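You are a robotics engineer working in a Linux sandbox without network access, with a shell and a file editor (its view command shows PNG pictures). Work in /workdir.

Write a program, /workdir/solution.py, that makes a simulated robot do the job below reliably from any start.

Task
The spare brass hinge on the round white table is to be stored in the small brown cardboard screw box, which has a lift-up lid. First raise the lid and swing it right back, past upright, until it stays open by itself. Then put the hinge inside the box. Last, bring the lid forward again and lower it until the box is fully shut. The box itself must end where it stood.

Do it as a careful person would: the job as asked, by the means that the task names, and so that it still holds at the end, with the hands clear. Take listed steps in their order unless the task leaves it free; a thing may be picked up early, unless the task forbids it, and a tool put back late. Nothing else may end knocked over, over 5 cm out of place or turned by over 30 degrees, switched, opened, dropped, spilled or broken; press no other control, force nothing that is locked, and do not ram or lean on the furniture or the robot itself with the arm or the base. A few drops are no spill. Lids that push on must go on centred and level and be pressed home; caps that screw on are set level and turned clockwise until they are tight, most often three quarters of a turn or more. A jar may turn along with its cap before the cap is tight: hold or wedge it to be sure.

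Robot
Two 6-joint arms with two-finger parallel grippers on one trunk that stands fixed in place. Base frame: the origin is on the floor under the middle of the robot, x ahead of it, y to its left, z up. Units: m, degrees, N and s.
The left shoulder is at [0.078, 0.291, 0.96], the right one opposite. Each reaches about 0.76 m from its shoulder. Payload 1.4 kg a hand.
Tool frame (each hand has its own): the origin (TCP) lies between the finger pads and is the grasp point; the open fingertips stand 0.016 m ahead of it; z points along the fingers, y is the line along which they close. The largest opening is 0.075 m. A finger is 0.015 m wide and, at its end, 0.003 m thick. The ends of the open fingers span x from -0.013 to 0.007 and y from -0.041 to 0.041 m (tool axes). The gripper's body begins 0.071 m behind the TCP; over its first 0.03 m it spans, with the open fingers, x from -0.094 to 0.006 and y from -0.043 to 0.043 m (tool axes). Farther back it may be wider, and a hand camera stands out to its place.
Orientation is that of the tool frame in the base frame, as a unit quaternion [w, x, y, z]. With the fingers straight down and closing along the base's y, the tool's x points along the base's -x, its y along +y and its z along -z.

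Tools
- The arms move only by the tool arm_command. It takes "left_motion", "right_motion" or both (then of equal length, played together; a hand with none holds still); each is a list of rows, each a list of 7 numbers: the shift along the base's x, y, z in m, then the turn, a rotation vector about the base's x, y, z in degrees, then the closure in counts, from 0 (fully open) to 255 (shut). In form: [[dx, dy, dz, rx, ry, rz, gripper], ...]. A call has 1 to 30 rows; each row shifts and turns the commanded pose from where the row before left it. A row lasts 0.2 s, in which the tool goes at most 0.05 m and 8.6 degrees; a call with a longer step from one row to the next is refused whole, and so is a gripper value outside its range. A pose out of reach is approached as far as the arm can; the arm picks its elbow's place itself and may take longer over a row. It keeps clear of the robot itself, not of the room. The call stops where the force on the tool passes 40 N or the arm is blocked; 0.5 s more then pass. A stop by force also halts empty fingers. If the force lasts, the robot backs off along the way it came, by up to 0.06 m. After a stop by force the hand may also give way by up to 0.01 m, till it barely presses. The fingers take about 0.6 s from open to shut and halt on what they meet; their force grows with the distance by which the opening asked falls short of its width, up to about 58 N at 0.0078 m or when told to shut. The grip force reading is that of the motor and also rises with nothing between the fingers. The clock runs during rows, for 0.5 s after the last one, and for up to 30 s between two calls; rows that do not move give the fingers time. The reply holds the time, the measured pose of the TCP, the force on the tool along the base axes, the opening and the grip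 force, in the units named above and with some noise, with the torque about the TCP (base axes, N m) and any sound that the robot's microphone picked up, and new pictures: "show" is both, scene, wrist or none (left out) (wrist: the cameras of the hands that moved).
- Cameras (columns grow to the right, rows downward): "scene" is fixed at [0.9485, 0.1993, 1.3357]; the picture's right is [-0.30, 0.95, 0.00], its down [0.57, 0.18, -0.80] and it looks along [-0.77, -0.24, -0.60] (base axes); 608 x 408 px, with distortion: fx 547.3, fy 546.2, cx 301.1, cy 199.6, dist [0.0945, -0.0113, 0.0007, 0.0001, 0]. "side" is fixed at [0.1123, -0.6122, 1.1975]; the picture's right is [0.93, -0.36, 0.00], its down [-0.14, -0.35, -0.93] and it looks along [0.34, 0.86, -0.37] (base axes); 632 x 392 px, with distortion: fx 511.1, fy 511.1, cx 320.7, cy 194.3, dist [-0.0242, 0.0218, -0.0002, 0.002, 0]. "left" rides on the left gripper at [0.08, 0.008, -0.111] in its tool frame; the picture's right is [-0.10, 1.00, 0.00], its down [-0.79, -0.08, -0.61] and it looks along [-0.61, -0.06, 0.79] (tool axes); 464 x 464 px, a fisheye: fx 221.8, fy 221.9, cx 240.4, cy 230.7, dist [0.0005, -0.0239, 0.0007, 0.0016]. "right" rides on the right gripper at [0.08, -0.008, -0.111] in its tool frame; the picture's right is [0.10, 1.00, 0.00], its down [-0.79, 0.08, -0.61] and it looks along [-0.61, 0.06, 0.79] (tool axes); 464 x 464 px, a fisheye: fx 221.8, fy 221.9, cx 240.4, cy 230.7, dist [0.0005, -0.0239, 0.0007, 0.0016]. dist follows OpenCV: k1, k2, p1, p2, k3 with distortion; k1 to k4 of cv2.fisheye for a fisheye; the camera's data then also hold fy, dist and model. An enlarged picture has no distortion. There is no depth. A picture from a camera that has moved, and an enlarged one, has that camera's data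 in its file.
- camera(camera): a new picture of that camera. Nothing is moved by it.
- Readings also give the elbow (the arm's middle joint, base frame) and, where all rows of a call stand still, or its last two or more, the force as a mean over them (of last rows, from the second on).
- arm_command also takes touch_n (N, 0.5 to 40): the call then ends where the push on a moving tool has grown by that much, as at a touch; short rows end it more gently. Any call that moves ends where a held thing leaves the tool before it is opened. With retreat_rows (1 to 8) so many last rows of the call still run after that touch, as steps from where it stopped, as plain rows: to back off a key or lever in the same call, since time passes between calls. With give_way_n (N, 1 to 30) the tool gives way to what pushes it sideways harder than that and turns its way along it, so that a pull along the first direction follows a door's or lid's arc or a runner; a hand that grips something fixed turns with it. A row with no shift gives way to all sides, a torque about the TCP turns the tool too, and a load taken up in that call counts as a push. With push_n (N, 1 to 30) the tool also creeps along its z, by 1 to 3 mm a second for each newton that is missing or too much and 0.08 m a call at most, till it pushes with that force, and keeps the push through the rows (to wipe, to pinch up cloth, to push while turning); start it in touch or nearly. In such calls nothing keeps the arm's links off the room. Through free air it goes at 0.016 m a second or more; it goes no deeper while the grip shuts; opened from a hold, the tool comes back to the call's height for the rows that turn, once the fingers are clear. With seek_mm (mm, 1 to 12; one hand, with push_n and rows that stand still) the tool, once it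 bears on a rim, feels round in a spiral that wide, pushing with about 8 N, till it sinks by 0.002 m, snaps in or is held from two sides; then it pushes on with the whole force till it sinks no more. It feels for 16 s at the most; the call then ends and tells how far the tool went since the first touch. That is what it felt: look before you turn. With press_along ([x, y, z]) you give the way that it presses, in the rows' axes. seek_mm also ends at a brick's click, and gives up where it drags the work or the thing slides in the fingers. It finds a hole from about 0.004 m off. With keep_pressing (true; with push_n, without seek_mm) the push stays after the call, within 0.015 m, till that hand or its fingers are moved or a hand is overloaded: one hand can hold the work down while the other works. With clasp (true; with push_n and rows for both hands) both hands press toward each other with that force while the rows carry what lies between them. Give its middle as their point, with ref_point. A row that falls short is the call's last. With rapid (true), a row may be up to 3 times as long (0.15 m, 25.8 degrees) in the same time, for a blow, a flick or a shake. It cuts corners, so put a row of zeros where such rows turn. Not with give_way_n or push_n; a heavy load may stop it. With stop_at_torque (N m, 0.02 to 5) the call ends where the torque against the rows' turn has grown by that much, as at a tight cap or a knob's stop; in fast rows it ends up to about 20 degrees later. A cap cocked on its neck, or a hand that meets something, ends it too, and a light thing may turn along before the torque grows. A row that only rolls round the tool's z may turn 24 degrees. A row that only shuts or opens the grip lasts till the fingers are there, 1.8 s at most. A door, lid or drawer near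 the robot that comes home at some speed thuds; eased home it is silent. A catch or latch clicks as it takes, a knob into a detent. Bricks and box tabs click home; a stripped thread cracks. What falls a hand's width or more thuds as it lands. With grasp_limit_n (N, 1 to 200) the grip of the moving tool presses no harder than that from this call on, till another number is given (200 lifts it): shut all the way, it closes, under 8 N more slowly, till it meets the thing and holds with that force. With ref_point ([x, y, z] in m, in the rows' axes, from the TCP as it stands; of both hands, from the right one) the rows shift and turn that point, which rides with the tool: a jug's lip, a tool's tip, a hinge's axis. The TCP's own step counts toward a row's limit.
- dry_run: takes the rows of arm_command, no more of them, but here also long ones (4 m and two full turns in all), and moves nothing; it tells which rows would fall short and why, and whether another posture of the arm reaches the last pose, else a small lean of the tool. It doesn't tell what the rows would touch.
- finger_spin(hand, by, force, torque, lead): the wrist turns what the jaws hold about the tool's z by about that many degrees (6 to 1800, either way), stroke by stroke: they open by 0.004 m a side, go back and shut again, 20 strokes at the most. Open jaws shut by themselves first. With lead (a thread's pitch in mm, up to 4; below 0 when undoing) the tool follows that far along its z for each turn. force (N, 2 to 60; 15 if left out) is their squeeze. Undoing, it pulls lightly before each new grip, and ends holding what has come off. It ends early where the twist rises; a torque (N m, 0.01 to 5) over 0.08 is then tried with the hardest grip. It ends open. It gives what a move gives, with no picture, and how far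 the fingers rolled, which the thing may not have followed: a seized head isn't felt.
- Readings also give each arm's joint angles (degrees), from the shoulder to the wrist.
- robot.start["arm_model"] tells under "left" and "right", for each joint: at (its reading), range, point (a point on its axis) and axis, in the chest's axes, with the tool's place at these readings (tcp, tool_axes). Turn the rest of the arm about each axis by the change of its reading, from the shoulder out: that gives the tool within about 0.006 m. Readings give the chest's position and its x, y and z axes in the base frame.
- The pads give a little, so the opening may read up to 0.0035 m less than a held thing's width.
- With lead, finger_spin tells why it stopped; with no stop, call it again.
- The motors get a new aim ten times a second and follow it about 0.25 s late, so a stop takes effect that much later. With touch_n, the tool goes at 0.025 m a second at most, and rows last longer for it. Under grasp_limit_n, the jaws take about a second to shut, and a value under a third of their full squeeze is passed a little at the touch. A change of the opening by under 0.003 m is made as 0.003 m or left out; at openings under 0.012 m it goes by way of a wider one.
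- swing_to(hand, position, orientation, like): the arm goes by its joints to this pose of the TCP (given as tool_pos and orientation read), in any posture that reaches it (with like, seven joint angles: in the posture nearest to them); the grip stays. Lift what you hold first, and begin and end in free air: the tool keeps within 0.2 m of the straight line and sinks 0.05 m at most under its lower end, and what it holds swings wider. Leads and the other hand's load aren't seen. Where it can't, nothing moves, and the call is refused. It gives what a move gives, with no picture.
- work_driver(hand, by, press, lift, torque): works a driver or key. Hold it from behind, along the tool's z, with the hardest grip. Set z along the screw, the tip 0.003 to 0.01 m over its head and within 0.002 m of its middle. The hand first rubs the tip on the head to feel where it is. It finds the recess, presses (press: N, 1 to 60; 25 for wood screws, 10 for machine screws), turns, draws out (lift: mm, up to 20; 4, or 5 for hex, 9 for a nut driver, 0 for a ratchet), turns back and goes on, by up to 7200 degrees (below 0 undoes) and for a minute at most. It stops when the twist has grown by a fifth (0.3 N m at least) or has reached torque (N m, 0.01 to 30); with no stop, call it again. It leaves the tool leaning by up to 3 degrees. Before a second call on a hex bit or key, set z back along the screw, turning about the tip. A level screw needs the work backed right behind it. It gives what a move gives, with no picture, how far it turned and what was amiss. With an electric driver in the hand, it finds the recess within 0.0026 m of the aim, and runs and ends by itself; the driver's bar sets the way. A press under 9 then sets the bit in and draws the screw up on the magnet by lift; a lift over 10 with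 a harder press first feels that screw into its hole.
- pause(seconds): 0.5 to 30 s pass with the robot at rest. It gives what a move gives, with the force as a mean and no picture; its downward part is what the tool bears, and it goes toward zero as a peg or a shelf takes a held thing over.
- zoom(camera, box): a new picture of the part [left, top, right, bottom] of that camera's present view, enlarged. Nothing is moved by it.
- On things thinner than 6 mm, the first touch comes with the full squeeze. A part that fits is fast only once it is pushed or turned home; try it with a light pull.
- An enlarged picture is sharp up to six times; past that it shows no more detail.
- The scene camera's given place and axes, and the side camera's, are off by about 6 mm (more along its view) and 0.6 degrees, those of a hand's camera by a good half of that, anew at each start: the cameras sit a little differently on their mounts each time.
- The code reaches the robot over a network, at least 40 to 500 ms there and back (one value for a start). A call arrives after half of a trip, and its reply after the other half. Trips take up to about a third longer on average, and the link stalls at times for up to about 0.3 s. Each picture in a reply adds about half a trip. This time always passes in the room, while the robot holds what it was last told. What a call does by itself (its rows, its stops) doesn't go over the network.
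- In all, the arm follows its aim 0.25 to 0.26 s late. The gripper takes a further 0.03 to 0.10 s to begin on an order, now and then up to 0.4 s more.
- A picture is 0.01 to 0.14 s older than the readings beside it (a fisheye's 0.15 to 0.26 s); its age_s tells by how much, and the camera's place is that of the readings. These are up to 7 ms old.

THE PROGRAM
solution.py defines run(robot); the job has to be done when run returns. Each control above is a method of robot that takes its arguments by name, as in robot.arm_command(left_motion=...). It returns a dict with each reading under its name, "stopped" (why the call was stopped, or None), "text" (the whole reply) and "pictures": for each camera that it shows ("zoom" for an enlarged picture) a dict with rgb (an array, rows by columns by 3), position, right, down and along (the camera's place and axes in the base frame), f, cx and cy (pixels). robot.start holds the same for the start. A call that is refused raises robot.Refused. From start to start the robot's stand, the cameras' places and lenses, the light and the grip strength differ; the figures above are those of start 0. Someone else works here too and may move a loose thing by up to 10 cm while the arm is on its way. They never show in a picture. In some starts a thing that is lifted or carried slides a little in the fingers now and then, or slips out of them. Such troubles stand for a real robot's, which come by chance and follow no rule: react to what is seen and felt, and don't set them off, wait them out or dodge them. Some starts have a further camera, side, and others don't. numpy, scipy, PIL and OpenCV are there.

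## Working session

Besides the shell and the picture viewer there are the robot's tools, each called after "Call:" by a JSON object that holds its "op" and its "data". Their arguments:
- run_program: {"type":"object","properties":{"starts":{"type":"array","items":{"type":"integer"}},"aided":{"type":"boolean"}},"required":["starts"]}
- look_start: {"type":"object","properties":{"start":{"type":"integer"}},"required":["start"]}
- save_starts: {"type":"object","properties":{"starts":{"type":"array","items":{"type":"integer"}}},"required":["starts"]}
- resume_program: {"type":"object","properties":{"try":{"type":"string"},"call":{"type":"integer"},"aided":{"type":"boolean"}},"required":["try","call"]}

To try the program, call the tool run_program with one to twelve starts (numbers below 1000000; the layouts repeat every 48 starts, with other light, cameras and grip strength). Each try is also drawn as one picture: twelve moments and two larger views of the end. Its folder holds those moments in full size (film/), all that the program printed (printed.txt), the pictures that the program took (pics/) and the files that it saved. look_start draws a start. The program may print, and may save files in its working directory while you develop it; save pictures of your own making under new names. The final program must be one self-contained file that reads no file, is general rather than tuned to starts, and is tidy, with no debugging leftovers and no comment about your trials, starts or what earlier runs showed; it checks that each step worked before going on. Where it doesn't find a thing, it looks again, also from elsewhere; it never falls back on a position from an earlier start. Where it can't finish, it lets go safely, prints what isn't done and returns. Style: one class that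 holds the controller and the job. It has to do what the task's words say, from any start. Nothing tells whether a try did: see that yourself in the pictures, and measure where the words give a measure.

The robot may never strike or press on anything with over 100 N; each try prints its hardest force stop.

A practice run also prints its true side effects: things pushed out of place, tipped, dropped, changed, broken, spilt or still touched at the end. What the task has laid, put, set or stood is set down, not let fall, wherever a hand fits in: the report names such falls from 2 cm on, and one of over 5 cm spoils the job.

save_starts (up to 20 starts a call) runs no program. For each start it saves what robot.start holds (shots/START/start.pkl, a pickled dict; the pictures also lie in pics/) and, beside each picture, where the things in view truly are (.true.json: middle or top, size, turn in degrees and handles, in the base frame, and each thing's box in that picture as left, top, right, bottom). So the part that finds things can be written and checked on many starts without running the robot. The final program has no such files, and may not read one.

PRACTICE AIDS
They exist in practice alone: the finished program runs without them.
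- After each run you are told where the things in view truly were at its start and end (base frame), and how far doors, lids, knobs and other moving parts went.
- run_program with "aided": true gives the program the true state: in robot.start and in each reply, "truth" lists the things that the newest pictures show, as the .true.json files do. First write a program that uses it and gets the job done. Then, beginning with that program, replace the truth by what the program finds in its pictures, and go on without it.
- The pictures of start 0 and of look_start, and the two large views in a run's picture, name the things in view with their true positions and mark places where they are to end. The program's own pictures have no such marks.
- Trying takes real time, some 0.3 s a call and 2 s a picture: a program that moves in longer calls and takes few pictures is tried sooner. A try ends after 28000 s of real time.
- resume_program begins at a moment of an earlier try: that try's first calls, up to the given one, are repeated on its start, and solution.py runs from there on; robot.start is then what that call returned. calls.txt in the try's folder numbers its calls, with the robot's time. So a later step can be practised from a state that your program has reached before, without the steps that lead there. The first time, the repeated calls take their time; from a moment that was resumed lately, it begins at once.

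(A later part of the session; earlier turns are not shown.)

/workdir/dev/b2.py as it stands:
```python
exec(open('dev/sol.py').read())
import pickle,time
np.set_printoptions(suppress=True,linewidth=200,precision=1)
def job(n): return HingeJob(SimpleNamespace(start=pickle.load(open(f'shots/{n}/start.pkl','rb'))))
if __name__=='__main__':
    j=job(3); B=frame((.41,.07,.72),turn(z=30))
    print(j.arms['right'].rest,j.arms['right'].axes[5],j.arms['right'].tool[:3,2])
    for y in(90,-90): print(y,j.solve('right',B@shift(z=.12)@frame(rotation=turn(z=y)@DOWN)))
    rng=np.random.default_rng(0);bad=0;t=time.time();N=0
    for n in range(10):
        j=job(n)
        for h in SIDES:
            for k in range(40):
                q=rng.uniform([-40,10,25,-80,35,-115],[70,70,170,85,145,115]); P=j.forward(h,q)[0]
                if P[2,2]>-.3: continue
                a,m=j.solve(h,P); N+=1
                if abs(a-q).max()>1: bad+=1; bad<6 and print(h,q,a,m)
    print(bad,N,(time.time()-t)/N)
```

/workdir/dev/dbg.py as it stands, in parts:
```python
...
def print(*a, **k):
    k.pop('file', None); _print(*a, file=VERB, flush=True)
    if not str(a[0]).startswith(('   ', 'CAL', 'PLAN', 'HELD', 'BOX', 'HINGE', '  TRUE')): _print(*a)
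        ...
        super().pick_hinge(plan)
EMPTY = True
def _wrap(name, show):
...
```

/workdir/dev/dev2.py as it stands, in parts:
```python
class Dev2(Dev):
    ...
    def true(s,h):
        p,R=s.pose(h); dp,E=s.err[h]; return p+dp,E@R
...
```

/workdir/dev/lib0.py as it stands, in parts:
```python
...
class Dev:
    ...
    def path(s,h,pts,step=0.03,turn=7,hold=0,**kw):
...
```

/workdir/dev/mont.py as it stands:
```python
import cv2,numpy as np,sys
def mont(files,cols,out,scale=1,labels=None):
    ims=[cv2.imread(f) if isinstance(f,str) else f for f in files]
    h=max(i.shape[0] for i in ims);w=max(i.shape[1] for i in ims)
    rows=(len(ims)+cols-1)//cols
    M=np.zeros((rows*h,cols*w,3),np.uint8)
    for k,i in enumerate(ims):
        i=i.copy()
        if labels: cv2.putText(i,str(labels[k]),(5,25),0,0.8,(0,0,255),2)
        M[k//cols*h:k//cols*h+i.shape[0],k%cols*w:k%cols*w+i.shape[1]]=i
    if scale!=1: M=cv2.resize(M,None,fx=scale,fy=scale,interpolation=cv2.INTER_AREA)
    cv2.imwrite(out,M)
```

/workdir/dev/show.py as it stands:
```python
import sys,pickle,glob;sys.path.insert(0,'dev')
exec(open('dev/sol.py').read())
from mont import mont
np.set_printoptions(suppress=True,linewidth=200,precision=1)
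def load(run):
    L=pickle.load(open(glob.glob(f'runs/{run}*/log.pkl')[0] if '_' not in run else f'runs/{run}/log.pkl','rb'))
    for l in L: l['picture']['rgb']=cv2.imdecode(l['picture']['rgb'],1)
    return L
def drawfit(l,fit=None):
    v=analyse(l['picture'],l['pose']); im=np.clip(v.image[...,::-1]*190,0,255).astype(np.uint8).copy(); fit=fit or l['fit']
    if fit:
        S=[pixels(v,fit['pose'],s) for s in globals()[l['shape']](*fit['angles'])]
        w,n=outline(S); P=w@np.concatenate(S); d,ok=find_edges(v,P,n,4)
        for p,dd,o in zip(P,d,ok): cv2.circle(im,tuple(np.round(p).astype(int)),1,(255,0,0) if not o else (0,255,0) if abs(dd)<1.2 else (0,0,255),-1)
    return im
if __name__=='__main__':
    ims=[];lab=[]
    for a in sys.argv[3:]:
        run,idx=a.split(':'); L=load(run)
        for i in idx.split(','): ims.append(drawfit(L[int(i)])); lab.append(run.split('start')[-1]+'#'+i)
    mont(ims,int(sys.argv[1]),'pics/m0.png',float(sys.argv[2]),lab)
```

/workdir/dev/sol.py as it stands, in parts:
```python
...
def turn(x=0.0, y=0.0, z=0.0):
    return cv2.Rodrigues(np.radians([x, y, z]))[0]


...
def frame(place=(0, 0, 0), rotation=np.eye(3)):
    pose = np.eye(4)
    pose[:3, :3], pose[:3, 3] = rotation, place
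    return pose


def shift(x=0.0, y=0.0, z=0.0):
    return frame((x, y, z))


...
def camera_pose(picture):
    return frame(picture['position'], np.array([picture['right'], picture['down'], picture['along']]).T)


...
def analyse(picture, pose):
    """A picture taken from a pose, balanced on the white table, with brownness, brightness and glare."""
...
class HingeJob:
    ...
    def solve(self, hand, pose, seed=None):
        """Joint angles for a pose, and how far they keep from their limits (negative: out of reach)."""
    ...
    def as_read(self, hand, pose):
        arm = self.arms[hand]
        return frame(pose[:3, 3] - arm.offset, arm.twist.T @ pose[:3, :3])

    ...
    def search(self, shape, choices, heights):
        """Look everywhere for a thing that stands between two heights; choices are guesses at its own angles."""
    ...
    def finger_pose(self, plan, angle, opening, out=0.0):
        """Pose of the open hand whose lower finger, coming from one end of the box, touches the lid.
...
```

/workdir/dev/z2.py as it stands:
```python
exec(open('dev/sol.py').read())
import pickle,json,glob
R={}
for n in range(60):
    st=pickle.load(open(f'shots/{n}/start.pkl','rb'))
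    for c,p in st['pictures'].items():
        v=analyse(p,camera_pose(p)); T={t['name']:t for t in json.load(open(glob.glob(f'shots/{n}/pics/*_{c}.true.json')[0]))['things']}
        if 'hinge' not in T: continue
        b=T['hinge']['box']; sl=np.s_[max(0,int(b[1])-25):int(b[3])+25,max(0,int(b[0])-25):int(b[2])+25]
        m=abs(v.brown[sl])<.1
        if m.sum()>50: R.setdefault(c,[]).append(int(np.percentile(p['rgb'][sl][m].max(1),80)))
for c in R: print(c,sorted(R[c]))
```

```bash
cd /workdir; python3 - <<'E'
import re
for n in (2,6):
    last=None
    for l in open(f'runs/021_start{n}/verbose.txt'):
        if l.startswith('   go l'): last=l
        m=re.match(r"  TRUE (arc \S+|other) lid \[(.*?)\].*box \[\[(.*?), (.*?), .*?\], (.*?),",l)
        if m: print(n,m.group(1),m.group(2),m.group(3),m.group(4),m.group(5),'|',re.search(r'err (\[.*?\])',last).group(1),re.search(r'Fz (\S+)',last).group(1))
E
sed -n '/^HINGE/,/^PLAN name/p' runs/021_start6/verbose.txt | grep -v "fit#.*share 0.[0-4]" | grep -B14 -A22 Setback | cut -c1-170
```

```text
2 other -0.0 0.36 0.02 120.0 | [-1.1 -0.6 -1.5] 2.6
2 arc 8/38 23.3 0.36 0.019 120.0 | [-0.8  0.7 -1.8] -2.8
2 arc 12/38 39.1 0.36 0.019 120.0 | [-0.9  0.8 -1.1] -2.5
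2 arc 18/38 62.6 0.36 0.018 120.0 | [-0.5  0.1 -0.7] -1.4
2 arc 24/38 85.0 0.36 0.018 120.0 | [ 0.3 -0.5  1.7] -1.6
2 arc 30/38 109.2 0.36 0.018 121.0 | [-0.1 -0.5  1.6] -2.6
2 arc 34/38 129.4 0.36 0.018 121.0 | [-0.2  0.6 -3.7] 0.7
2 arc 35/38 132.3 0.36 0.018 121.0 | [-0.5  0.5 -0.9] -1.6
2 arc 36/38 137.6 0.36 0.018 121.0 | [ 0.4  1.  -3. ] 1.6
2 arc 37/38 140.3 0.36 0.018 121.0 | [-0.   0.3 -0.1] 2.1
2 arc 38/38 145.9 0.36 0.018 121.0 | [-0.3  0.2 -1.8] 3.8
2 other 145.9 0.36 0.018 121.0 | [-0.2 -1.3  2. ] -1.9
2 other 145.9 0.36 0.018 121.0 | [ 0.2 -1.5  0.6] -1.6
2 other 145.9 0.36 0.018 121.0 | [-2.2  0.8 -2.4] 1.1
2 other 146.1 0.359 0.018 121.0 | [-0.5  0.2 -1. ] -3.4
2 other 146.1 0.359 0.018 121.0 | [-0.5  0.2 -1. ] -3.4
2 other 146.1 0.359 0.018 121.0 | [-3.5  0.4 -2.3] 3.0
2 other 146.1 0.359 0.018 121.0 | [-1.9  1.4 -3.2] 3.1
2 other 146.1 0.359 0.018 121.0 | [-1.4 -0.9 -3.5] 4.7
2 other 146.1 0.359 0.018 121.0 | [-1.6  2.2 -2.3] -3.5
2 other 146.1 0.359 0.018 121.0 | [-1.   1.1 -4.2] 1.6
2 other 146.1 0.359 0.018 121.0 | [ 0.5 -1.1  0.6] -6.0
2 other 146.1 0.359 0.018 121.0 | [-0.8  0.8 -0.4] 2.0
2 other 146.1 0.359 0.018 121.0 | [-1.1  0.2 -1.9] 2.4
2 arc 8/44 118.3 0.359 0.016 122.0 | [-0.3  0.8 -1.1] -2.4
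2 arc 12/44 106.4 0.358 0.016 122.0 | [-1.3  1.6 -1.8] -1.9
2 arc 18/44 85.1 0.358 0.015 123.0 | [-1.8  1.1 -0.8] 2.5
2 arc 24/44 64.3 0.358 0.015 123.0 | [-2.4  2.3 -5.8] 2.3
2 arc 30/44 42.7 0.359 0.015 123.0 | [-1.6  0.9 -3.7] 3.7
2 arc 34/44 29.1 0.359 0.015 123.0 | [-0.4  0.8 -3. ] 1.7
2 arc 41/44 3.3 0.359 0.015 123.0 | [-1.2  0.7 -2.7] 4.0
2 arc 42/44 -0.0 0.359 0.015 123.0 | [-1.5 -0.2 -2.3] 4.4
2 arc 43/44 -0.0 0.359 0.015 123.0 | [-1.1 -0.9  1.5] 4.5
2 arc 44/44 -0.0 0.361 0.013 122.0 | [-0.2 -3.   4.6] 5.0
2 other -0.0 0.361 0.013 122.0 | [-1.5  0.9 -1.3] -2.5
2 other -0.0 0.361 0.013 122.0 | [-0.6 -0.9  0.7] -0.8
2 other -0.0 0.361 0.013 122.0 | [-0.8 -0.4  0.1] -2.1
6 other -0.0 0.36 0.02 120.0 | [ 0.5 -0.4 -0.9] 1.6
6 arc 8/38 20.8 0.36 0.019 120.0 | [-0.4  1.2 -1.4] -1.8
6 arc 12/38 36.1 0.36 0.018 120.0 | [ 0.4 -0.1 -1. ] -2.5
6 arc 18/38 57.8 0.36 0.018 120.0 | [ 0.1  0.6 -0.2] -2.2
6 arc 24/38 80.2 0.359 0.017 121.0 | [ 0.6 -1.4  2. ] -2.5
6 arc 30/38 104.3 0.359 0.017 121.0 | [ 0.3 -0.8  1.1] -1.9
6 arc 34/38 123.1 0.359 0.017 121.0 | [-0.2 -0.2 -0.9] 2.0
6 arc 35/38 128.5 0.359 0.017 121.0 | [ 0.1 -0.1 -2. ] 0.5
6 arc 36/38 131.9 0.359 0.017 121.0 | [ 0.  -0.4  0. ] 1.5
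6 arc 37/38 138.3 0.359 0.017 121.0 | [-0.7  0.3 -2.1] 1.9
6 arc 38/38 143.7 0.359 0.017 121.0 | [-1.2  0.8 -2.7] 1.1
6 other 143.7 0.359 0.017 121.0 | [0.7 0.5 0.4] -0.5
6 other 143.7 0.359 0.017 121.0 | [0.8 0.3 0.7] -0.8
6 other 143.7 0.359 0.017 121.0 | [-1.   3.3 -5.3] 1.9
6 other 144.0 0.36 0.018 121.0 | [ 0.6 -0.4 -0.2] -1.9
6 other 144.0 0.36 0.018 121.0 | [ 0.6 -0.4 -0.2] -1.9
6 other 144.0 0.36 0.018 121.0 | [ 1.  -1.3 -2. ] 1.8
6 other 144.0 0.36 0.018 121.0 | [ 0.4 -0.6 -1.9] 3.1
6 other 144.0 0.36 0.018 121.0 | [-2.2 -0.9 -0.9] 2.5
6 other 144.0 0.36 0.018 121.0 | [-0.4 -1.2  0.2] 2.1
6 other 144.4 0.36 0.018 121.0 | [-1.8  0.3 -1.9] -0.6
6 arc 8/43 113.3 0.359 0.015 123.0 | [-0.4 -0.3 -0.3] -1.6
6 arc 12/43 100.4 0.359 0.015 124.0 | [-0.4  0.6  0.1] -1.6
6 arc 18/43 80.0 0.359 0.014 125.0 | [-0.8  0.4 -0.7] 0.8
6 arc 24/43 60.2 0.359 0.014 125.0 | [-1.7  1.  -2.5] 1.3
6 arc 30/43 40.8 0.36 0.014 125.0 | [ 0.9 -1.1 -0.6] 2.6
6 arc 34/43 28.8 0.36 0.014 125.0 | [-0.1 -0.9 -0.8] 2.5
6 arc 40/43 4.9 0.36 0.014 125.0 | [-0.1 -1.4 -0.4] 3.8
6 arc 41/43 0.5 0.36 0.014 125.0 | [-0.1 -1.  -0.5] 2.7
6 arc 42/43 -0.0 0.36 0.013 124.0 | [-0.2 -2.2  2.3] 3.3
6 arc 43/43 -0.0 0.361 0.012 124.0 | [ 0.1 -3.3  5.9] 5.4
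6 other -0.0 0.361 0.012 124.0 | [ 0.3 -0.9  0.3] -2.5
6 other -0.0 0.361 0.012 124.0 | [-0.5 -0.4  0.1] -2.8
6 other -0.0 0.361 0.012 124.0 | [-0.1 -0.3  2.2] -3.2
   go r t=75 [ -68.5 -210.5  150. ] err [ 0.2 -1.1 -0.3] [-0.1 -0.1 -0.1] lag [-0.1  0.7 -0.5 -0.1  0.2 -0.2] Fz -0.8 gap 0.075
CAL right [-0.5 -2.1  4.4]
   go r t=79 [ -15.6 -174.4  118. ] err [-0.7 -0.2  0. ] [0.  0.3 0.1] lag [ 0.2  0.6 -0.3  0.  -0.1  0.4] Fz -1.4 gap 0.0284
   fit#12 hinge n=181 share 0.98 purity 0.98 []
   corr right [1.6 1.4 2.9] [-0.7  0.7  0. ] tot [0.7 2.  2.9] [-1.   0.3  0. ]
   go r t=84 [ -25.7 -179.7   68. ] err [-0.8  0.1 -1.9] [-0.1  0.2  0.1] lag [-0.3  0.5  0.3 -0.1 -0.4 -0.2] Fz 1.0 gap 0.0284
   fit#13 hinge n=205 share 0.91 purity 0.99 []
   corr right [ 0.8 -0.1 -0.3] [ 0.1  0.7 -0. ] tot [1.4 2.3 2.6] [-1.2  0.9  0. ]
   go r t=87 [ -27.4 -180.8   38. ] err [-1.4  0.6 -1.9] [-0.1  0.1  0.1] lag [-0.3  0.7 -0.   0.1 -0.4  0.1] Fz 0.9 gap 0.0284
   fit#14 hinge n=188 share 0.83 purity 0.98 []
   corr right [-0.3 -0.2 -0.5] [ 0.3 -0.6  0. ] tot [1.1 2.  2.2] [-0.7  0.6  0. ]
   low -1.8,0,21 0.6,-1,17 -0.9,-0,15 -2.5,0,11 1.7,-0,10 2.9,-0,9 -0.2,0,7 -0.0,-0,7 0.1,0,6 0.2,-0,6 Fz 4.7
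   go r t=105 [ -28.1 -180.4   58. ] err [-0.4  0.1 -4.3] [ 0.3 -0.2  0.3] lag [0. 0. 0. 0. 0. 0.] Fz 0.3 gap 0.0
   FAIL pick_hinge the right arm stopped: stopped in row 5 (right hand): the held thing left the tool; the commanded pose is now the measured one
Setback: the right arm stopped: stopped in row 5 (right hand): the held thing left the tool; the commanded pose is now the measured one.
   go r t=113 [ -28.8 -180.8  108.8] err [-0.5 -0.5  0.1] [ 0.1  0.4 -0. ] lag [ 0.  -0.9 -0.1 -0.2  0.  -0.1] Fz -1.4 gap 0.013
   go r t=114 [ -29.3 -181.3  160. ] err [-0.3  0.4  0.2] [-0. -0.  0.] lag [-0.  -0.6 -0.6  0.4  0.  -0.1] Fz -1.9 gap 0.013
  TRUE let go lid [143.7] [0.5] box [[0.359, 0.017, 0.745], 121.0, 0] hinge [[0.416, -0.129, 0.723], 90.0, 0]
   go r t=119 [ -4.7  -0.  137.4] err [-0.4 -0.6 -0.3] [-0.  0.  0.] lag [ 0.2 -0.6  0.3 -0.3  0.3 -0.2] Fz -0.3 gap 0.013
   fit#15 box n=142 share 0.92 purity 0.97 [145.2]
   corr right [-0.8  2.1 -2.5] [-0.6 -0.3 -3.2] tot [-0.6  3.4 -0.3] [-1.   0.  -3.2]
BRASS 0.02
   keep#16
   fit#17 hinge n=192 share 0.98 purity 0.98 []
HINGE [0.424, -0.126, 0.722] yaw -0.7
PLAN ('right', '[ 0.  0. 18.] [0. 0. 0.]', array([-11.8, -11.8,  89.4]), 32)
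CAL right [-0.5 -2.1  4.4]
   go r t=128 [ -5.9   1.7 160. ] err [-0.8 -1.3  0.4] [-0.2  0.3  0.1] lag [ 0.3 -0.7 -0.4 -0.1  0.3  0. ] Fz -1.3 gap 0.013
   go r t=133 [ -20.9 -174.1  118. ] err [-0.9 -2.1  0.3] [-0.2  0.3 -0. ] lag [-0.   0.6 -0.3  0.  -0.6  0.4] Fz 0.3 gap 0.028
   fit#22 hinge n=179 share 0.97 purity 0.97 []
   corr right [1.  0.2 2.9] [-0.1  0.5  0. ] tot [0.1 4.1 2.6] [-1.4  0.4 -3.2]
   go r t=137 [ -31.1 -179.3   68. ] err [-0.3 -0.5 -0.3] [-0.2  0.3 -0. ] lag [-0.2  0.5  0.7 -0.6 -0.6  0.2] Fz 1.9 gap 0.028
   fit#23 hinge n=202 share 0.90 purity 0.97 []
   corr right [ 0.6 -0.3  0.1] [0.2 0.5 0. ] tot [0.8 4.1 2.7] [-1.4  0.9 -3.2]
   go r t=140 [ -32.5 -179.3   38. ] err [-0.6 -0.5  1. ] [-0.1  0.1 -0.1] lag [-0.1  0.9  0.3 -0.5 -0.5  0.2] Fz 1.5 gap 0.028
   fit#24 hinge n=193 share 0.85 purity 0.98 []
   corr right [-0.4 -0.1 -0.7] [ 0.1 -0.6  0. ] tot [0.5 3.9 2. ] [-1.   0.5 -3.2]
```

```bash
cd /workdir; cat >> dev/z2.py <<'E'
print()
for n in range(60):
    st=pickle.load(open(f'shots/{n}/start.pkl','rb')); o={}
    for c,p in st['pictures'].items():
        v=analyse(p,camera_pose(p)); T={t['name']:t for t in json.load(open(glob.glob(f'shots/{n}/pics/*_{c}.true.json')[0]))['things']}
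        if 'hinge' not in T: continue
        b=T['hinge']['box']; sl=np.s_[max(0,int(b[1])-25):int(b[3])+25,max(0,int(b[0])-25):int(b[2])+25]
        m=abs(v.brown[sl])<.1
        if m.sum()>50: o[c]=int(np.percentile(p['rgb'][sl][m].max(1),80))
    if max(o.values())>=240 or min(o.values())<162 or 'side' not in st['pictures']: print(n,o)
E
python3 dev/z2.py | tail -n +5; sed -i 's/^EMPTY = True/EMPTY = False/' dev/dbg.py; cat dev/sol.py dev/dbg.py > solution.py
```

```text
1 {'scene': 255, 'right': 253, 'left': 229, 'side': 202}
4 {'scene': 235, 'right': 240, 'left': 255, 'side': 255}
14 {'scene': 193, 'right': 183, 'left': 160, 'side': 189}
15 {'scene': 205, 'right': 251, 'left': 248, 'side': 207}
16 {'scene': 223, 'right': 205, 'left': 173, 'side': 160}
19 {'scene': 255, 'right': 218, 'left': 199, 'side': 215}
20 {'scene': 180, 'right': 179, 'left': 199, 'side': 158}
21 {'scene': 196, 'right': 227, 'left': 248, 'side': 234}
22 {'scene': 223, 'right': 191, 'left': 201, 'side': 242}
23 {'scene': 224, 'right': 192, 'left': 208, 'side': 244}
27 {'scene': 163, 'right': 230, 'left': 215, 'side': 146}
29 {'scene': 250, 'right': 207, 'left': 214, 'side': 217}
43 {'scene': 220, 'right': 215, 'left': 214, 'side': 253}
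47 {'scene': 245, 'right': 178, 'left': 204, 'side': 188}
51 {'scene': 222, 'right': 253, 'left': 205, 'side': 193}
53 {'scene': 226, 'right': 246, 'left': 241, 'side': 182}
58 {'scene': 205, 'right': 175, 'left': 179, 'side': 254}
```

Call:
{"op": "run_program", "data": {"starts": [15,19,21,27,29,47,51,53,14,16], "aided": true}}

```text
start 15: the program ran to its end; ended at 166 s after 120 calls; force stops 0; side effects: none; picture: runs/022_start15/film.png
truly, at the start (base frame, m): screw box lid middle [0.408, 0.069, 0.771], turned to -0.0 degrees (shut 0.0, open 150.0); hinge middle [0.47, -0.076, 0.723], turned 90.0 degrees; brown screw box middle [0.41, 0.07, 0.745], turned 120.0 degrees; screw box flap middle [0.446, 0.091, 0.77], turned to 4.0 degrees (shut 90.0, open 0.0)
truly, at the end (base frame, m): screw box lid middle [0.405, 0.066, 0.771], turned to -0.0 degrees (shut 0.0, open 150.0); hinge middle [0.396, 0.061, 0.735], turned -149.0 degrees; brown screw box middle [0.407, 0.068, 0.745], turned 121.0 degrees; long rail middle [0.515, -0.531, 0.83], turned 180.0 degrees; long rail middle [0.53, -0.528, 0.81], turned -180.0 degrees; short rail middle [0.36, -0.65, 0.81], turned -179.0 degrees; screw box flap middle [0.443, 0.089, 0.771], turned to 1.4 degrees (shut 90.0, open 0.0); corner block middle [0.08, -0.645, 0.822], turned 98.0 degrees
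truly, parts that move: screw box lid turns from 0 (shut) to 150 (open) degrees: -0 at the start, -0 to 145.7 on the way, -0 at the end; screw box flap turns from 90 (shut) to 0 (open) degrees: 4 at the start, 0.3 to 4 on the way, 1.4 at the end
LID 145.2
BRASS 0.79
LID -0.1
END [0.0045, 1.6114] [0.7]
The hinge is in the shut box.

start 19: the program ran to its end; ended at 228 s after 211 calls; force stops 0; side effects: none; picture: runs/022_start19/film.png
truly, at the start (base frame, m): screw box lid middle [0.408, 0.069, 0.771], turned to -0.0 degrees (shut 0.0, open 150.0); hinge middle [0.47, -0.076, 0.723], turned 90.0 degrees; brown screw box middle [0.41, 0.07, 0.745], turned 120.0 degrees; screw box flap middle [0.446, 0.091, 0.77], turned to 4.0 degrees (shut 90.0, open 0.0); mud kitchen frame middle [0.726, 0.271, 0.72], turned 121.0 degrees
truly, at the end (base frame, m): screw box lid middle [0.351, 0.049, 0.79], turned to 143.8 degrees (shut 0.0, open 150.0); hinge middle [0.394, 0.072, 0.735], turned -154.0 degrees; brown screw box middle [0.406, 0.076, 0.745], turned 116.0 degrees; screw box flap middle [0.319, 0.033, 0.816], turned to 0.2 degrees (shut 90.0, open 0.0); wood screw middle [0.405, 0.044, 0.727], turned 117.0 degrees; wood screw middle [0.441, 0.062, 0.727], turned 116.0 degrees; long rail middle [0.515, -0.531, 0.83], turned 180.0 degrees; long rail middle [0.53, -0.528, 0.81], turned -180.0 degrees; short rail middle [0.36, -0.65, 0.81], turned -179.0 degrees; corner block middle [0.08, -0.645, 0.822], turned 98.0 degrees
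truly, parts that move: screw box lid turns from 0 (shut) to 150 (open) degrees: -0 at the start, -0 to 143.8 on the way, 143.8 at the end; screw box flap turns from 90 (shut) to 0 (open) degrees: 4 at the start, 0 to 4 on the way, 0.2 at the end
LID 143.1
BRASS 0.8
Setback: the left arm stopped: out of reach.
Setback: the left arm stopped: out of reach.
Setback: the left arm stopped: out of reach.
Setback: the left arm stopped: out of reach.
Setback: the left arm stopped: out of reach.
Setback: the left arm stopped: out of reach.
Not done: shutting the lid, checking where the box stands

start 21: the program ran to its end; ended at 159 s after 111 calls; force stops 0; side effects: none; picture: runs/022_start21/film.png
truly, at the start (base frame, m): screw box lid middle [0.372, -0.204, 0.771], turned to -0.0 degrees (shut 0.0, open 150.0); hinge middle [0.314, -0.351, 0.723], turned 45.0 degrees; brown screw box middle [0.375, -0.205, 0.745], turned 75.0 degrees; screw box flap middle [0.415, -0.216, 0.77], turned to 4.0 degrees (shut 90.0, open 0.0); long rail middle [0.024, -0.704, 0.83], turned 135.0 degrees; long rail middle [0.037, -0.713, 0.81], turned 135.0 degrees
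truly, at the end (base frame, m): screw box lid middle [0.368, -0.207, 0.771], turned to -0.0 degrees (shut 0.0, open 150.0); hinge middle [0.358, -0.203, 0.735], turned 168.0 degrees; brown screw box middle [0.37, -0.207, 0.745], turned 78.0 degrees; screw box flap middle [0.411, -0.216, 0.771], turned to 1.4 degrees (shut 90.0, open 0.0)
truly, parts that move: screw box lid turns from 0 (shut) to 150 (open) degrees: -0 at the start, -0 to 140.4 on the way, -0 at the end; screw box flap turns from 90 (shut) to 0 (open) degrees: 4 at the start, 0.2 to 4 on the way, 1.4 at the end
LID 140.1
BRASS 0.8
LID -0.2
END [0.0048, 3.3364] [-0.4]
The hinge is in the shut box.

start 27: the program ran to its end; ended at 189 s after 136 calls; force stops 0; side effects: none; picture: runs/022_start27/film.png
truly, at the start (base frame, m): screw box lid middle [0.372, -0.204, 0.771], turned to -0.0 degrees (shut 0.0, open 150.0); hinge middle [0.314, -0.351, 0.723], turned 45.0 degrees; brown screw box middle [0.375, -0.205, 0.745], turned 75.0 degrees; screw box flap middle [0.415, -0.216, 0.77], turned to 4.0 degrees (shut 90.0, open 0.0)
truly, at the end (base frame, m): screw box lid middle [0.366, -0.207, 0.771], turned to -0.0 degrees (shut 0.0, open 150.0); hinge middle [0.356, -0.207, 0.735], turned 170.0 degrees; brown screw box middle [0.369, -0.207, 0.745], turned 80.0 degrees; screw box flap middle [0.409, -0.215, 0.771], turned to 1.4 degrees (shut 90.0, open 0.0)
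truly, parts that move: screw box lid turns from 0 (shut) to 150 (open) degrees: -0 at the start, -0 to 143.3 on the way, -0 at the end; screw box flap turns from 90 (shut) to 0 (open) degrees: 4 at the start, 0.1 to 4.1 on the way, 1.4 at the end
Setback: the lid stood at 136 degrees.
LID 143.6
BRASS 0.81
LID -0.2
END [0.0064, 4.6338] [-0.8]
The hinge is in the shut box.

start 29: the program ran to its end; ended at 156 s after 119 calls; force stops 0; side effects: none; picture: runs/022_start29/film.png
truly, at the start (base frame, m): screw box lid middle [0.408, 0.069, 0.771], turned to -0.0 degrees (shut 0.0, open 150.0); hinge middle [0.47, -0.076, 0.723], turned 90.0 degrees; brown screw box middle [0.41, 0.07, 0.745], turned 120.0 degrees; screw box flap middle [0.446, 0.091, 0.77], turned to 4.0 degrees (shut 90.0, open 0.0); mud kitchen frame middle [0.726, 0.271, 0.72], turned 121.0 degrees
truly, at the end (base frame, m): screw box lid middle [0.407, 0.062, 0.771], turned to -0.0 degrees (shut 0.0, open 150.0); hinge middle [0.399, 0.056, 0.735], turned -147.0 degrees; brown screw box middle [0.41, 0.064, 0.745], turned 123.0 degrees; long rail middle [0.515, -0.531, 0.83], turned 180.0 degrees; long rail middle [0.53, -0.528, 0.81], turned -180.0 degrees; short rail middle [0.36, -0.65, 0.81], turned -179.0 degrees; screw box flap middle [0.444, 0.086, 0.771], turned to 1.4 degrees (shut 90.0, open 0.0); corner block middle [0.08, -0.645, 0.822], turned 98.0 degrees
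truly, parts that move: screw box lid turns from 0 (shut) to 150 (open) degrees: -0 at the start, -0 to 143.6 on the way, -0 at the end; screw box flap turns from 90 (shut) to 0 (open) degrees: 4 at the start, 0.6 to 4 on the way, 1.4 at the end
LID 143.5
BRASS 0.8
LID -0.0
END [0.0065, 2.7137] [0.4]
The hinge is in the shut box.

start 47: the program ran to its end; ended at 194 s after 136 calls; force stops 0; side effects: none; picture: runs/022_start47/film.png
truly, at the start (base frame, m): screw box lid middle [0.408, 0.069, 0.771], turned to -0.0 degrees (shut 0.0, open 150.0); hinge middle [0.47, -0.076, 0.723], turned 90.0 degrees; brown screw box middle [0.41, 0.07, 0.745], turned 120.0 degrees; screw box flap middle [0.446, 0.091, 0.77], turned to 4.0 degrees (shut 90.0, open 0.0)
truly, at the end (base frame, m): screw box lid middle [0.407, 0.064, 0.771], turned to -0.0 degrees (shut 0.0, open 150.0); hinge middle [0.398, 0.059, 0.735], turned -147.0 degrees; brown screw box middle [0.409, 0.066, 0.745], turned 122.0 degrees; long rail middle [0.515, -0.531, 0.83], turned 180.0 degrees; long rail middle [0.53, -0.528, 0.81], turned -180.0 degrees; short rail middle [0.36, -0.65, 0.81], turned -179.0 degrees; screw box flap middle [0.443, 0.088, 0.771], turned to 1.4 degrees (shut 90.0, open 0.0); wood screw middle [0.407, 0.096, 0.727], turned -57.0 degrees; wood screw middle [0.39, 0.085, 0.727], turned -59.0 degrees; corner block middle [0.08, -0.645, 0.822], turned 98.0 degrees
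truly, parts that move: screw box lid turns from 0 (shut) to 150 (open) degrees: -0 at the start, -0 to 145.5 on the way, -0 at the end; screw box flap turns from 90 (shut) to 0 (open) degrees: 4 at the start, 0.1 to 4 on the way, 1.4 at the end
LID 146.0
Setback: the hinge no longer lay where it had been seen.
BRASS 0.81
LID -0.3
END [0.0045, 2.4045] [-0.5]
The hinge is in the shut box.

start 51: the program ran to its end; ended at 178 s after 115 calls; force stops 0; side effects: none; picture: runs/022_start51/film.png
truly, at the start (base frame, m): screw box lid middle [0.408, 0.069, 0.771], turned to -0.0 degrees (shut 0.0, open 150.0); hinge middle [0.47, -0.076, 0.723], turned 90.0 degrees; brown screw box middle [0.41, 0.07, 0.745], turned 120.0 degrees; screw box flap middle [0.446, 0.091, 0.77], turned to 4.0 degrees (shut 90.0, open 0.0)
truly, at the end (base frame, m): screw box lid middle [0.408, 0.061, 0.771], turned to -0.0 degrees (shut 0.0, open 150.0); hinge middle [0.399, 0.056, 0.735], turned -146.0 degrees; brown screw box middle [0.41, 0.062, 0.745], turned 124.0 degrees; long rail middle [0.515, -0.531, 0.83], turned 180.0 degrees; long rail middle [0.53, -0.528, 0.81], turned -180.0 degrees; short rail middle [0.36, -0.65, 0.81], turned -179.0 degrees; corner block middle [0.08, -0.645, 0.822], turned 98.0 degrees; screw box flap middle [0.444, 0.086, 0.771], turned to 1.7 degrees (shut 90.0, open 0.0)
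truly, parts that move: screw box lid turns from 0 (shut) to 150 (open) degrees: -0 at the start, -0 to 146.2 on the way, -0 at the end; screw box flap turns from 90 (shut) to 0 (open) degrees: 4 at the start, 1.3 to 4 on the way, 1.7 at the end
LID 146.2
BRASS 0.72
LID -0.3
END [0.0077, 4.0829] [-0.7]
The hinge is in the shut box.

start 53: the program ran to its end; ended at 185 s after 125 calls; force stops 0; side effects: none; picture: runs/022_start53/film.png
truly, at the start (base frame, m): screw box lid middle [0.372, -0.204, 0.771], turned to -0.0 degrees (shut 0.0, open 150.0); hinge middle [0.314, -0.351, 0.723], turned 45.0 degrees; brown screw box middle [0.375, -0.205, 0.745], turned 75.0 degrees; screw box flap middle [0.415, -0.216, 0.77], turned to 4.0 degrees (shut 90.0, open 0.0)
truly, at the end (base frame, m): screw box lid middle [0.37, -0.205, 0.771], turned to -0.0 degrees (shut 0.0, open 150.0); hinge middle [0.361, -0.201, 0.735], turned 167.0 degrees; brown screw box middle [0.373, -0.206, 0.745], turned 77.0 degrees; screw box flap middle [0.413, -0.215, 0.77], turned to 2.7 degrees (shut 90.0, open 0.0)
truly, parts that move: screw box lid turns from 0 (shut) to 150 (open) degrees: -0 at the start, -0 to 142.3 on the way, -0 at the end; screw box flap turns from 90 (shut) to 0 (open) degrees: 4 at the start, 2.5 to 4 on the way, 2.7 at the end
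LID 142.2
BRASS 0.75
LID -0.5
END [0.0026, 2.1251] [0.4]
The hinge is in the shut box.

start 14: the program ran to its end; ended at 161 s after 111 calls; force stops 0; side effects: none; picture: runs/022_start14/film.png
truly, at the start (base frame, m): screw box lid middle [0.358, 0.019, 0.771], turned to -0.0 degrees (shut 0.0, open 150.0); hinge middle [0.42, -0.126, 0.723], turned 90.0 degrees; brown screw box middle [0.36, 0.02, 0.745], turned 120.0 degrees; screw box flap middle [0.396, 0.041, 0.77], turned to 4.0 degrees (shut 90.0, open 0.0)
truly, at the end (base frame, m): screw box lid middle [0.359, 0.01, 0.771], turned to -0.0 degrees (shut 0.0, open 150.0); hinge middle [0.351, 0.003, 0.735], turned -144.0 degrees; brown screw box middle [0.361, 0.012, 0.745], turned 126.0 degrees; long rail middle [0.465, -0.581, 0.83], turned 180.0 degrees; long rail middle [0.48, -0.578, 0.81], turned -180.0 degrees; short rail middle [0.31, -0.7, 0.81], turned -179.0 degrees; screw box flap middle [0.395, 0.036, 0.771], turned to 1.4 degrees (shut 90.0, open 0.0)
truly, parts that move: screw box lid turns from 0 (shut) to 150 (open) degrees: -0 at the start, -0 to 147.7 on the way, -0 at the end; screw box flap turns from 90 (shut) to 0 (open) degrees: 4 at the start, 0.5 to 4 on the way, 1.4 at the end
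LID 147.5
BRASS 0.82
LID -0.1
END [0.0086, 5.7202] [-0.7]
The hinge is in the shut box.

start 16: the program ran to its end; ended at 195 s after 119 calls; force stops 0; side effects: none; picture: runs/022_start16/film.png
truly, at the start (base frame, m): screw box lid middle [0.458, 0.069, 0.771], turned to -0.0 degrees (shut 0.0, open 150.0); hinge middle [0.52, -0.076, 0.723], turned 90.0 degrees; brown screw box middle [0.46, 0.07, 0.745], turned 120.0 degrees; screw box flap middle [0.496, 0.091, 0.77], turned to 4.0 degrees (shut 90.0, open 0.0)
truly, at the end (base frame, m): screw box lid middle [0.457, 0.071, 0.771], turned to -0.0 degrees (shut 0.0, open 150.0); hinge middle [0.446, 0.065, 0.735], turned -151.0 degrees; brown screw box middle [0.459, 0.072, 0.745], turned 119.0 degrees; corner block middle [0.13, -0.645, 0.822], turned 98.0 degrees; long rail middle [0.565, -0.531, 0.83], turned 180.0 degrees; short rail middle [0.41, -0.65, 0.81], turned -179.0 degrees; screw box flap middle [0.495, 0.092, 0.771], turned to 1.4 degrees (shut 90.0, open 0.0); long rail middle [0.58, -0.528, 0.81], turned -180.0 degrees; corner block middle [0.055, -0.65, 0.822], turned 85.0 degrees
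truly, parts that move: screw box lid turns from 0 (shut) to 150 (open) degrees: -0 at the start, -0 to 145.5 on the way, -0 at the end; screw box flap turns from 90 (shut) to 0 (open) degrees: 4 at the start, 0.4 to 4 on the way, 1.4 at the end
LID 144.7
BRASS 0.83
LID -0.1
END [0.0019, 1.1455] [-0.3]
The hinge is in the shut box.
```

```bash
cd /workdir; grep -v "fit#.*share 0.[0-4]" runs/022_start19/verbose.txt | sed -n '1,/Setback/p' | grep -v "^   go l t=[1-3][0-9] " | cut -c1-200 | tail -n +2; grep -n "arm_command" runs/022_start19/calls.txt | tail -3 | cut -c1-300
```

```text
   fit#1 box n=173 share 0.99 purity 0.99 [-0.2]
BOX [0.411, 0.062, 0.719] yaw 30.0 -0.24973407557650856 scene
PLAN namespace(hand='left', leans=(68, 55))
   go r t=6 [-321.1 -289.3  280.9] err [-0.8  0.1  1.6] [-0.2 -0.1 -0.1] lag [-0.1 -0.3 -0.4  0.2 -0.4 -0.3] Fz -1.5 gap 0.0751
   go l t=9 [-34.3 226.4 150. ] err [-0.4 -0.2 -0.4] [-0.5 -0.2 -0. ] lag [ 0.2 -0.2 -0.   0.2 -0.1 -0.2] Fz 0.3 gap 0.0751
CAL left [ 0.1 -2.9  3.7]
   fit#5 box n=128 share 0.90 purity 0.93 [-1.1]
   corr left [-7.6 -7.7  7. ] [ 0.2 -1.6  2.3] tot [ -2.7 -10.4   7. ] [ 1.  -1.3  2.3]
   fit#6 box n=164 share 0.90 purity 0.94 [-1.1]
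   corr left [ 1.2  0.5 -0.4] [-0.3  0.1  0.2] tot [-2.  -9.4  6.6] [ 0.7 -1.3  2.5]
   fit#7 box n=105 share 0.76 purity 0.91 [143.1]
   corr left [ 0.7  0.7 -0.9] [-0.4 -0.1 -0.9] tot [-1.8 -8.5  5.7] [ 0.4 -1.6  1.6]
LID 143.1
  TRUE  lid [143.3] [0.0] box [[0.41, 0.069, 0.745], 120.0, 0] hinge [[0.47, -0.076, 0.723], 90.0, 0]
   fit#8 hinge n=110 share 0.81 purity 0.81 []
HINGE [0.474, -0.096, 0.719] yaw -0.0
PLAN ('right', '[ 0.  0. 18.] [0. 0. 0.]', array([-11.8, -11.8,  89.4]), 19)
   go l t=46 [ 34.  321.3 280.9] err [ 1.4  1.3 -0.4] [ 0.2  0.4 -0.3] lag [ 0.1  0.1 -0.   0.1  0.2  0.3] Fz -3.3 gap 0.0751
   go r t=49 [ -73.4 -164.5  150. ] err [-1.2  2.   1.2] [ 0.5 -0.2 -0.2] lag [ 0.2  1.3 -1.1  0.6  0.3 -0.5] Fz -0.8 gap 0.0751
CAL right [-4.3  0.1  0.8]
   go r t=52 [ -23.5 -168.   118. ] err [-0.9  0.2 -0.2] [-0.2 -0.1  0. ] lag [-0.3  1.3 -1.7  1.1  0.1  0.2] Fz -0.2 gap 0.0275
   fit#13 hinge n=166 share 0.94 purity 0.94 []
   corr right [ 6.5 -0.6 -2.1] [ 0.3  3.2 -0. ] tot [ 5.9  2.8 -2.1] [-1.4  2.9 -0. ]
   go r t=55 [  -8.8 -154.7   68. ] err [ -4.2   0.4 -10.4] [0.3 1.2 0. ] lag [ 0.3 -0.5  0.1 -0.1 -0.   0.3] Fz -0.9 gap 0.0275
   fit#14 hinge n=190 share 0.84 purity 0.95 []
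   corr right [ 0.4  0.7 -0.9] [-0.8  0.4 -0. ] tot [ 5.9  3.6 -3. ] [-2.2  2.9 -0. ]
   go r t=58 [ -10.  -148.8   38. ] err [ 0.2 -0.2 -1.6] [-0.1 -0.  -0. ] lag [ 0.2  0.4  0.5 -0.2 -0.4  0.1] Fz 1.0 gap 0.0275
   fit#15 hinge n=188 share 0.84 purity 0.98 []
   corr right [-0.2 -0.4  0.1] [ 0.6 -0.3 -0. ] tot [ 5.9  3.2 -2.9] [-1.6  3.  -0. ]
   low -1.1,-0,22 -1.7,0,18 -0.6,0,16 2.6,0,12 0.6,1,12 0.1,0,10 1.1,0,9 -0.4,0,6 0.4,1,6 0.7,0,6 0.4,-0,5 Fz 5.1
   go r t=74 [ -10.6 -147.2   58. ] err [-1.4 -1.9 -5. ] [-0.2  0.5 -0.1] lag [ 0.4 -1.3 -0.4  0.5  0.1  0.3] Fz -3.2 gap 0.0057
   fit#16 hinge n=184 share 0.79 purity 0.97 []
HELD [ 0.7  0.7 19.5] [-0.7  2.2 -0.1] 0.0057
  TRUE picked lid [143.3] [0.0] box [[0.41, 0.069, 0.745], 120.0, 0] hinge [[0.47, -0.078, 0.756], 90.0, 1]
   go r t=80 [  -5.7 -119.3   91.5] err [-4.1 -0.2 -5.6] [ 0.1  1.2 -0.3] lag [ 0.2 -1.3  0.4 -0.9  0.5 -0.6] Fz -2.0 gap 0.0057
   fit#17 hinge n=175 share 0.76 purity 0.98 []
HELD [-0.3 -2.4 19. ] [0.7 2.9 0.1] 0.0057
   go r t=85 [  0.4  -0.3 106.8] err [-2.1  1.1 -3.5] [0.3 0.7 0.3] lag [ 0.2  0.5 -0.6  0.3  0.9  0.4] Fz -0.7 gap 0.0057
   corr right [ -5.1 -40.5  -6.4] [-3.5  1.6  5.4] tot [ 21.8 -34.3  -9.3] [-5.6  2.5  5.3]
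   go r t=88 [ 0.4 -0.3 88.8] err [-1.3 -0.7 -3.4] [-0.3  0.6  0.1] lag [ 0.2  0.3 -0.3  0.   0.4  0.4] Fz -0.3 gap 0.0057
   fit#19 box n=126 share 0.68 purity 0.98 [143.5]
   corr right [-2.3 -2.5 -3.6] [ 0.9  0.6 -0.9] tot [ 21.  -37.7 -12.9] [-5.1  3.5  4.4]
   low -1.5,-2,11 -1.4,-1,8 -1.5,-1,4 3.2,1,4 1.4,1,3 0.4,1,1 Fz 0.0
   low 1.3,-0,14 1.1,1,13 0.5,-0,11 0.4,-0,9 -1.6,-1,3 -1.0,-0,-3 Fz 0.0
   low -3.5,-0,13 -0.5,1,13 0.6,1,13 -0.6,1,9 -0.8,0,4 0.4,-0,2 1.2,1,0 Fz 0.8
   go r t=112 [-12.4   2.8  92.7] err [-3.6 -2.3 -5.4] [-0.5  1.1  0. ] lag [ 0.3 -1.1 -0.1 -0.1  0.5  0.3] Fz -1.8 gap 0.0127
   go r t=114 [-16.    0.5 160. ] err [ 0.  -1.4 -1.9] [-0.1  0.2 -0. ] lag [ 0.3 -0.8 -0.6  0.5  0.3  0.4] Fz -1.8 gap 0.0127
  TRUE put lid [143.8] [0.2] box [[0.406, 0.076, 0.745], 116.0, 0] hinge [[0.394, 0.072, 0.735], -154.0, 0]
   go r t=116 [ -4.7  -0.  137.4] err [-0.4 -1.4 -2.9] [-0.4  0.3  0. ] lag [-0.1 -1.1  0.6 -0.6 -0.4 -0.1] Fz -1.0 gap 0.0127
   fit#20 box n=143 share 0.94 purity 0.99 [144.9]
   corr right [-2.7  3.4 -0.9] [ 0.  -1.4  1. ] tot [ 16.9 -36.  -13.8] [-4.5  2.2  5.3]
BRASS 0.8
   keep#21
PLAN namespace(hand='left', leans=(70, 62))
   go r t=118 [ -7.8   1.9 160. ] err [-0.3 -1.1 -2. ] [-0.1  0.2  0. ] lag [-0.  -0.8 -0.7  0.5 -0.3  0. ] Fz -2.4 gap 0.0127
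   go r t=123 [-321.1 -289.3  280.9] err [-0.  -0.3  0.3] [-0.3  0.   0.9] lag [-0.5 -0.6 -0.4  0.4 -0.6  0.3] Fz -0.8 gap 0.0127
CAL left [ 0.1 -2.9  3.7]
   go l t=128 [-95.5 108.5 132.5] err [-1.9  1.3 -1.3] [0.4 0.6 0. ] lag [ 0.1  0.7  0.2 -0.8 -0.4  0.1] Fz 2.6 gap 0.0751
   fit#22 box n=106 share 0.71 purity 1.00 [144.2]
   corr left [ -7.8 -13.7   1.7] [-0.7 -0.4  4.8] tot [ -1.6 -24.3   7.3] [ 0.1 -2.2  6.3]
   go l t=131 [-95.5  78.5 102.5] err [-1.1  2.6  6.1] [ 0.2 -0.2  0.9] lag [0. 0. 0. 0. 0. 0.] Fz 0.1 gap 0.0751
   FAIL swing_lid the left arm stopped: out of reach
Setback: the left arm stopped: out of reach.
206:206 222.3 s arm_command
208:208 225.6 s arm_command
209:209 226.8 s arm_command
```

```bash
cd /workdir; grep -v "fit#.*share 0.[0-4]" runs/022_start19/verbose.txt | sed -n '/Setback/,$p' | grep -E "PLAN|FAIL|corr|BOX" | head -12 | cut -c1-150;  grep "fit#18" runs/022_start19/verbose.txt; python3 dev/show.py 3 0.9 022_start19:18,19,20; python3 - <<'E'
import sys;sys.path.insert(0,'dev')
from b2 import *
j=job(19); j.box=frame([0.411, 0.062, 0.719],turn(z=30)); a=j.arms['left']; a.offset=np.array([-1.6,-24.3,7.3])/1000; a.twist=turn(0.1,-2.2,6.3)
for leans in ((70,62),(68,55),(62,50)):
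  p=SimpleNamespace(hand='left',leans=leans)
  for out,z in((.07,.03),(.04,0),(0,0)): print(leans,out,j.solve('left',j.as_read('left',shift(z=z)@j.finger_pose(p,168,False,out)),a.rest))
E
```

```text
BOX [0.403, 0.088, 0.714] yaw 26.2 143.68289067883305 scene
PLAN namespace(hand='left', leans=(70, 68))
   corr left [  9.3  36.1 -11.4] [ 2.   0.2 -5.1] tot [-9.2 12.2 -4.1] [ 1.7 -1.3  1.2]
   FAIL swing_lid the left arm stopped: out of reach
BOX [0.403, 0.088, 0.714] yaw 26.2 143.5888556613391 scene
PLAN namespace(hand='left', leans=(70, 68))
   corr left [ 0.8 -1.2  5.2] [-1.4  0.   1.2] tot [-8.  11.5  1.1] [ 0.4 -1.8  2.4]
   FAIL swing_lid the left arm stopped: out of reach
BOX [0.403, 0.089, 0.714] yaw 26.3 143.68047069646954 scene
PLAN namespace(hand='left', leans=(70, 68))
   corr left [-0.5 -0.  -1.1] [ 0.1 -0.1 -0.2] tot [-8.4 11.3 -0. ] [ 0.5 -1.9  2.2]
   FAIL swing_lid the left arm stopped: out of reach
   fit#18 box n=57 share 0.41 purity 0.98 [143.4]
(70, 62) 0.07 (array([  4.4,  11. , 163.5, -33.9,  38.7,  48.8]), np.float64(11.518033439432827))
(70, 62) 0.04 (array([ 10.9,  26.3, 160.7, -52. ,  43.1,  56.1]), np.float64(14.30242299973952))
(70, 62) 0 (array([ 17.9,  29.2, 155. , -53.8,  48.2,  62.8]), np.float64(19.98136150839474))
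(68, 55) 0.07 (array([  8.1,   5.8, 159.4, -20.1,  45.6,  47.4]), np.float64(15.574718730594327))
(68, 55) 0.04 (array([ 14. ,  19.6, 157.1, -35.9,  49.2,  53.8]), np.float64(17.86467557111166))
(68, 55) 0 (array([ 20.4,  23.4, 151.1, -37.5,  53.4,  60. ]), np.float64(23.896993985301947))
(62, 50) 0.07 (array([ 10.7,   3.9, 156.2, -12. ,  50.5,  47.1]), np.float64(18.81017642236668))
(62, 50) 0.04 (array([ 16.2,  16.6, 154. , -26.2,  53.5,  52.9]), np.float64(20.994921690831006))
(62, 50) 0 (array([ 22.2,  20.9, 147.7, -27.4,  57.1,  58.6]), np.float64(27.336970244826375))
```

View /workdir/pics/m0.png

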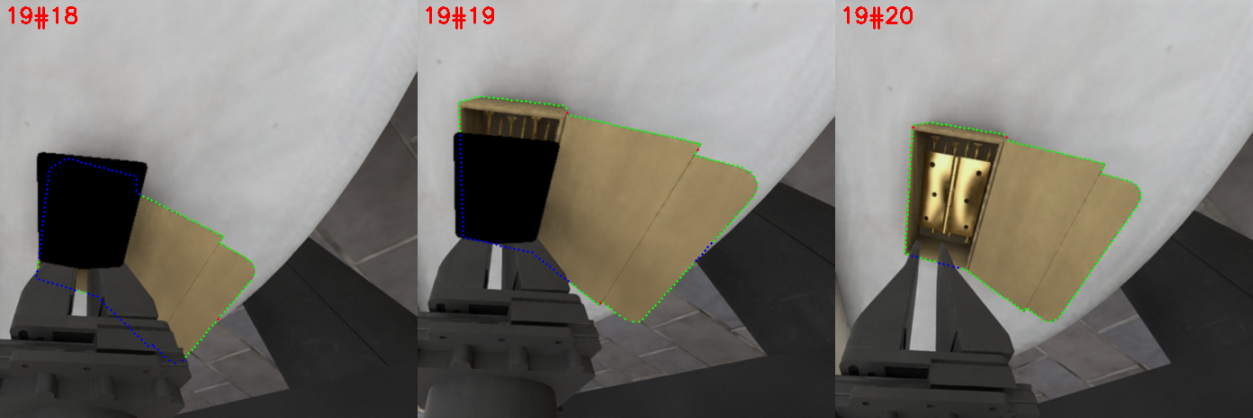

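```bash
cd /workdir; awk '$2>126 && $2<134' runs/022_start19/calls.txt; cat > dev/m5.py <<'E'
def MAIN(j):
    st = j.robot.start
    print([k for k in st]); print(st['text'][:700])
E
cat > solution.py <<'E'
def run(robot):
    st = robot.start
    print(st['text'][:900])
    print([k for k in st])
    r = robot.dry_run(left_motion=[[0,0,-0.01,0,0,0,0],[0,0,-0.02,0,0,0,0],[-.02,0,0,0,0,0,0],[0.05,0,0.03,0,0,0,0]])
    print({k:v for k,v in r.items() if k!='pictures'})
E
```

```text
103 128.3 s arm_command
104 129.4 s pause
105 129.5 s zoom
106 131.0 s arm_command
107 132.1 s pause
```

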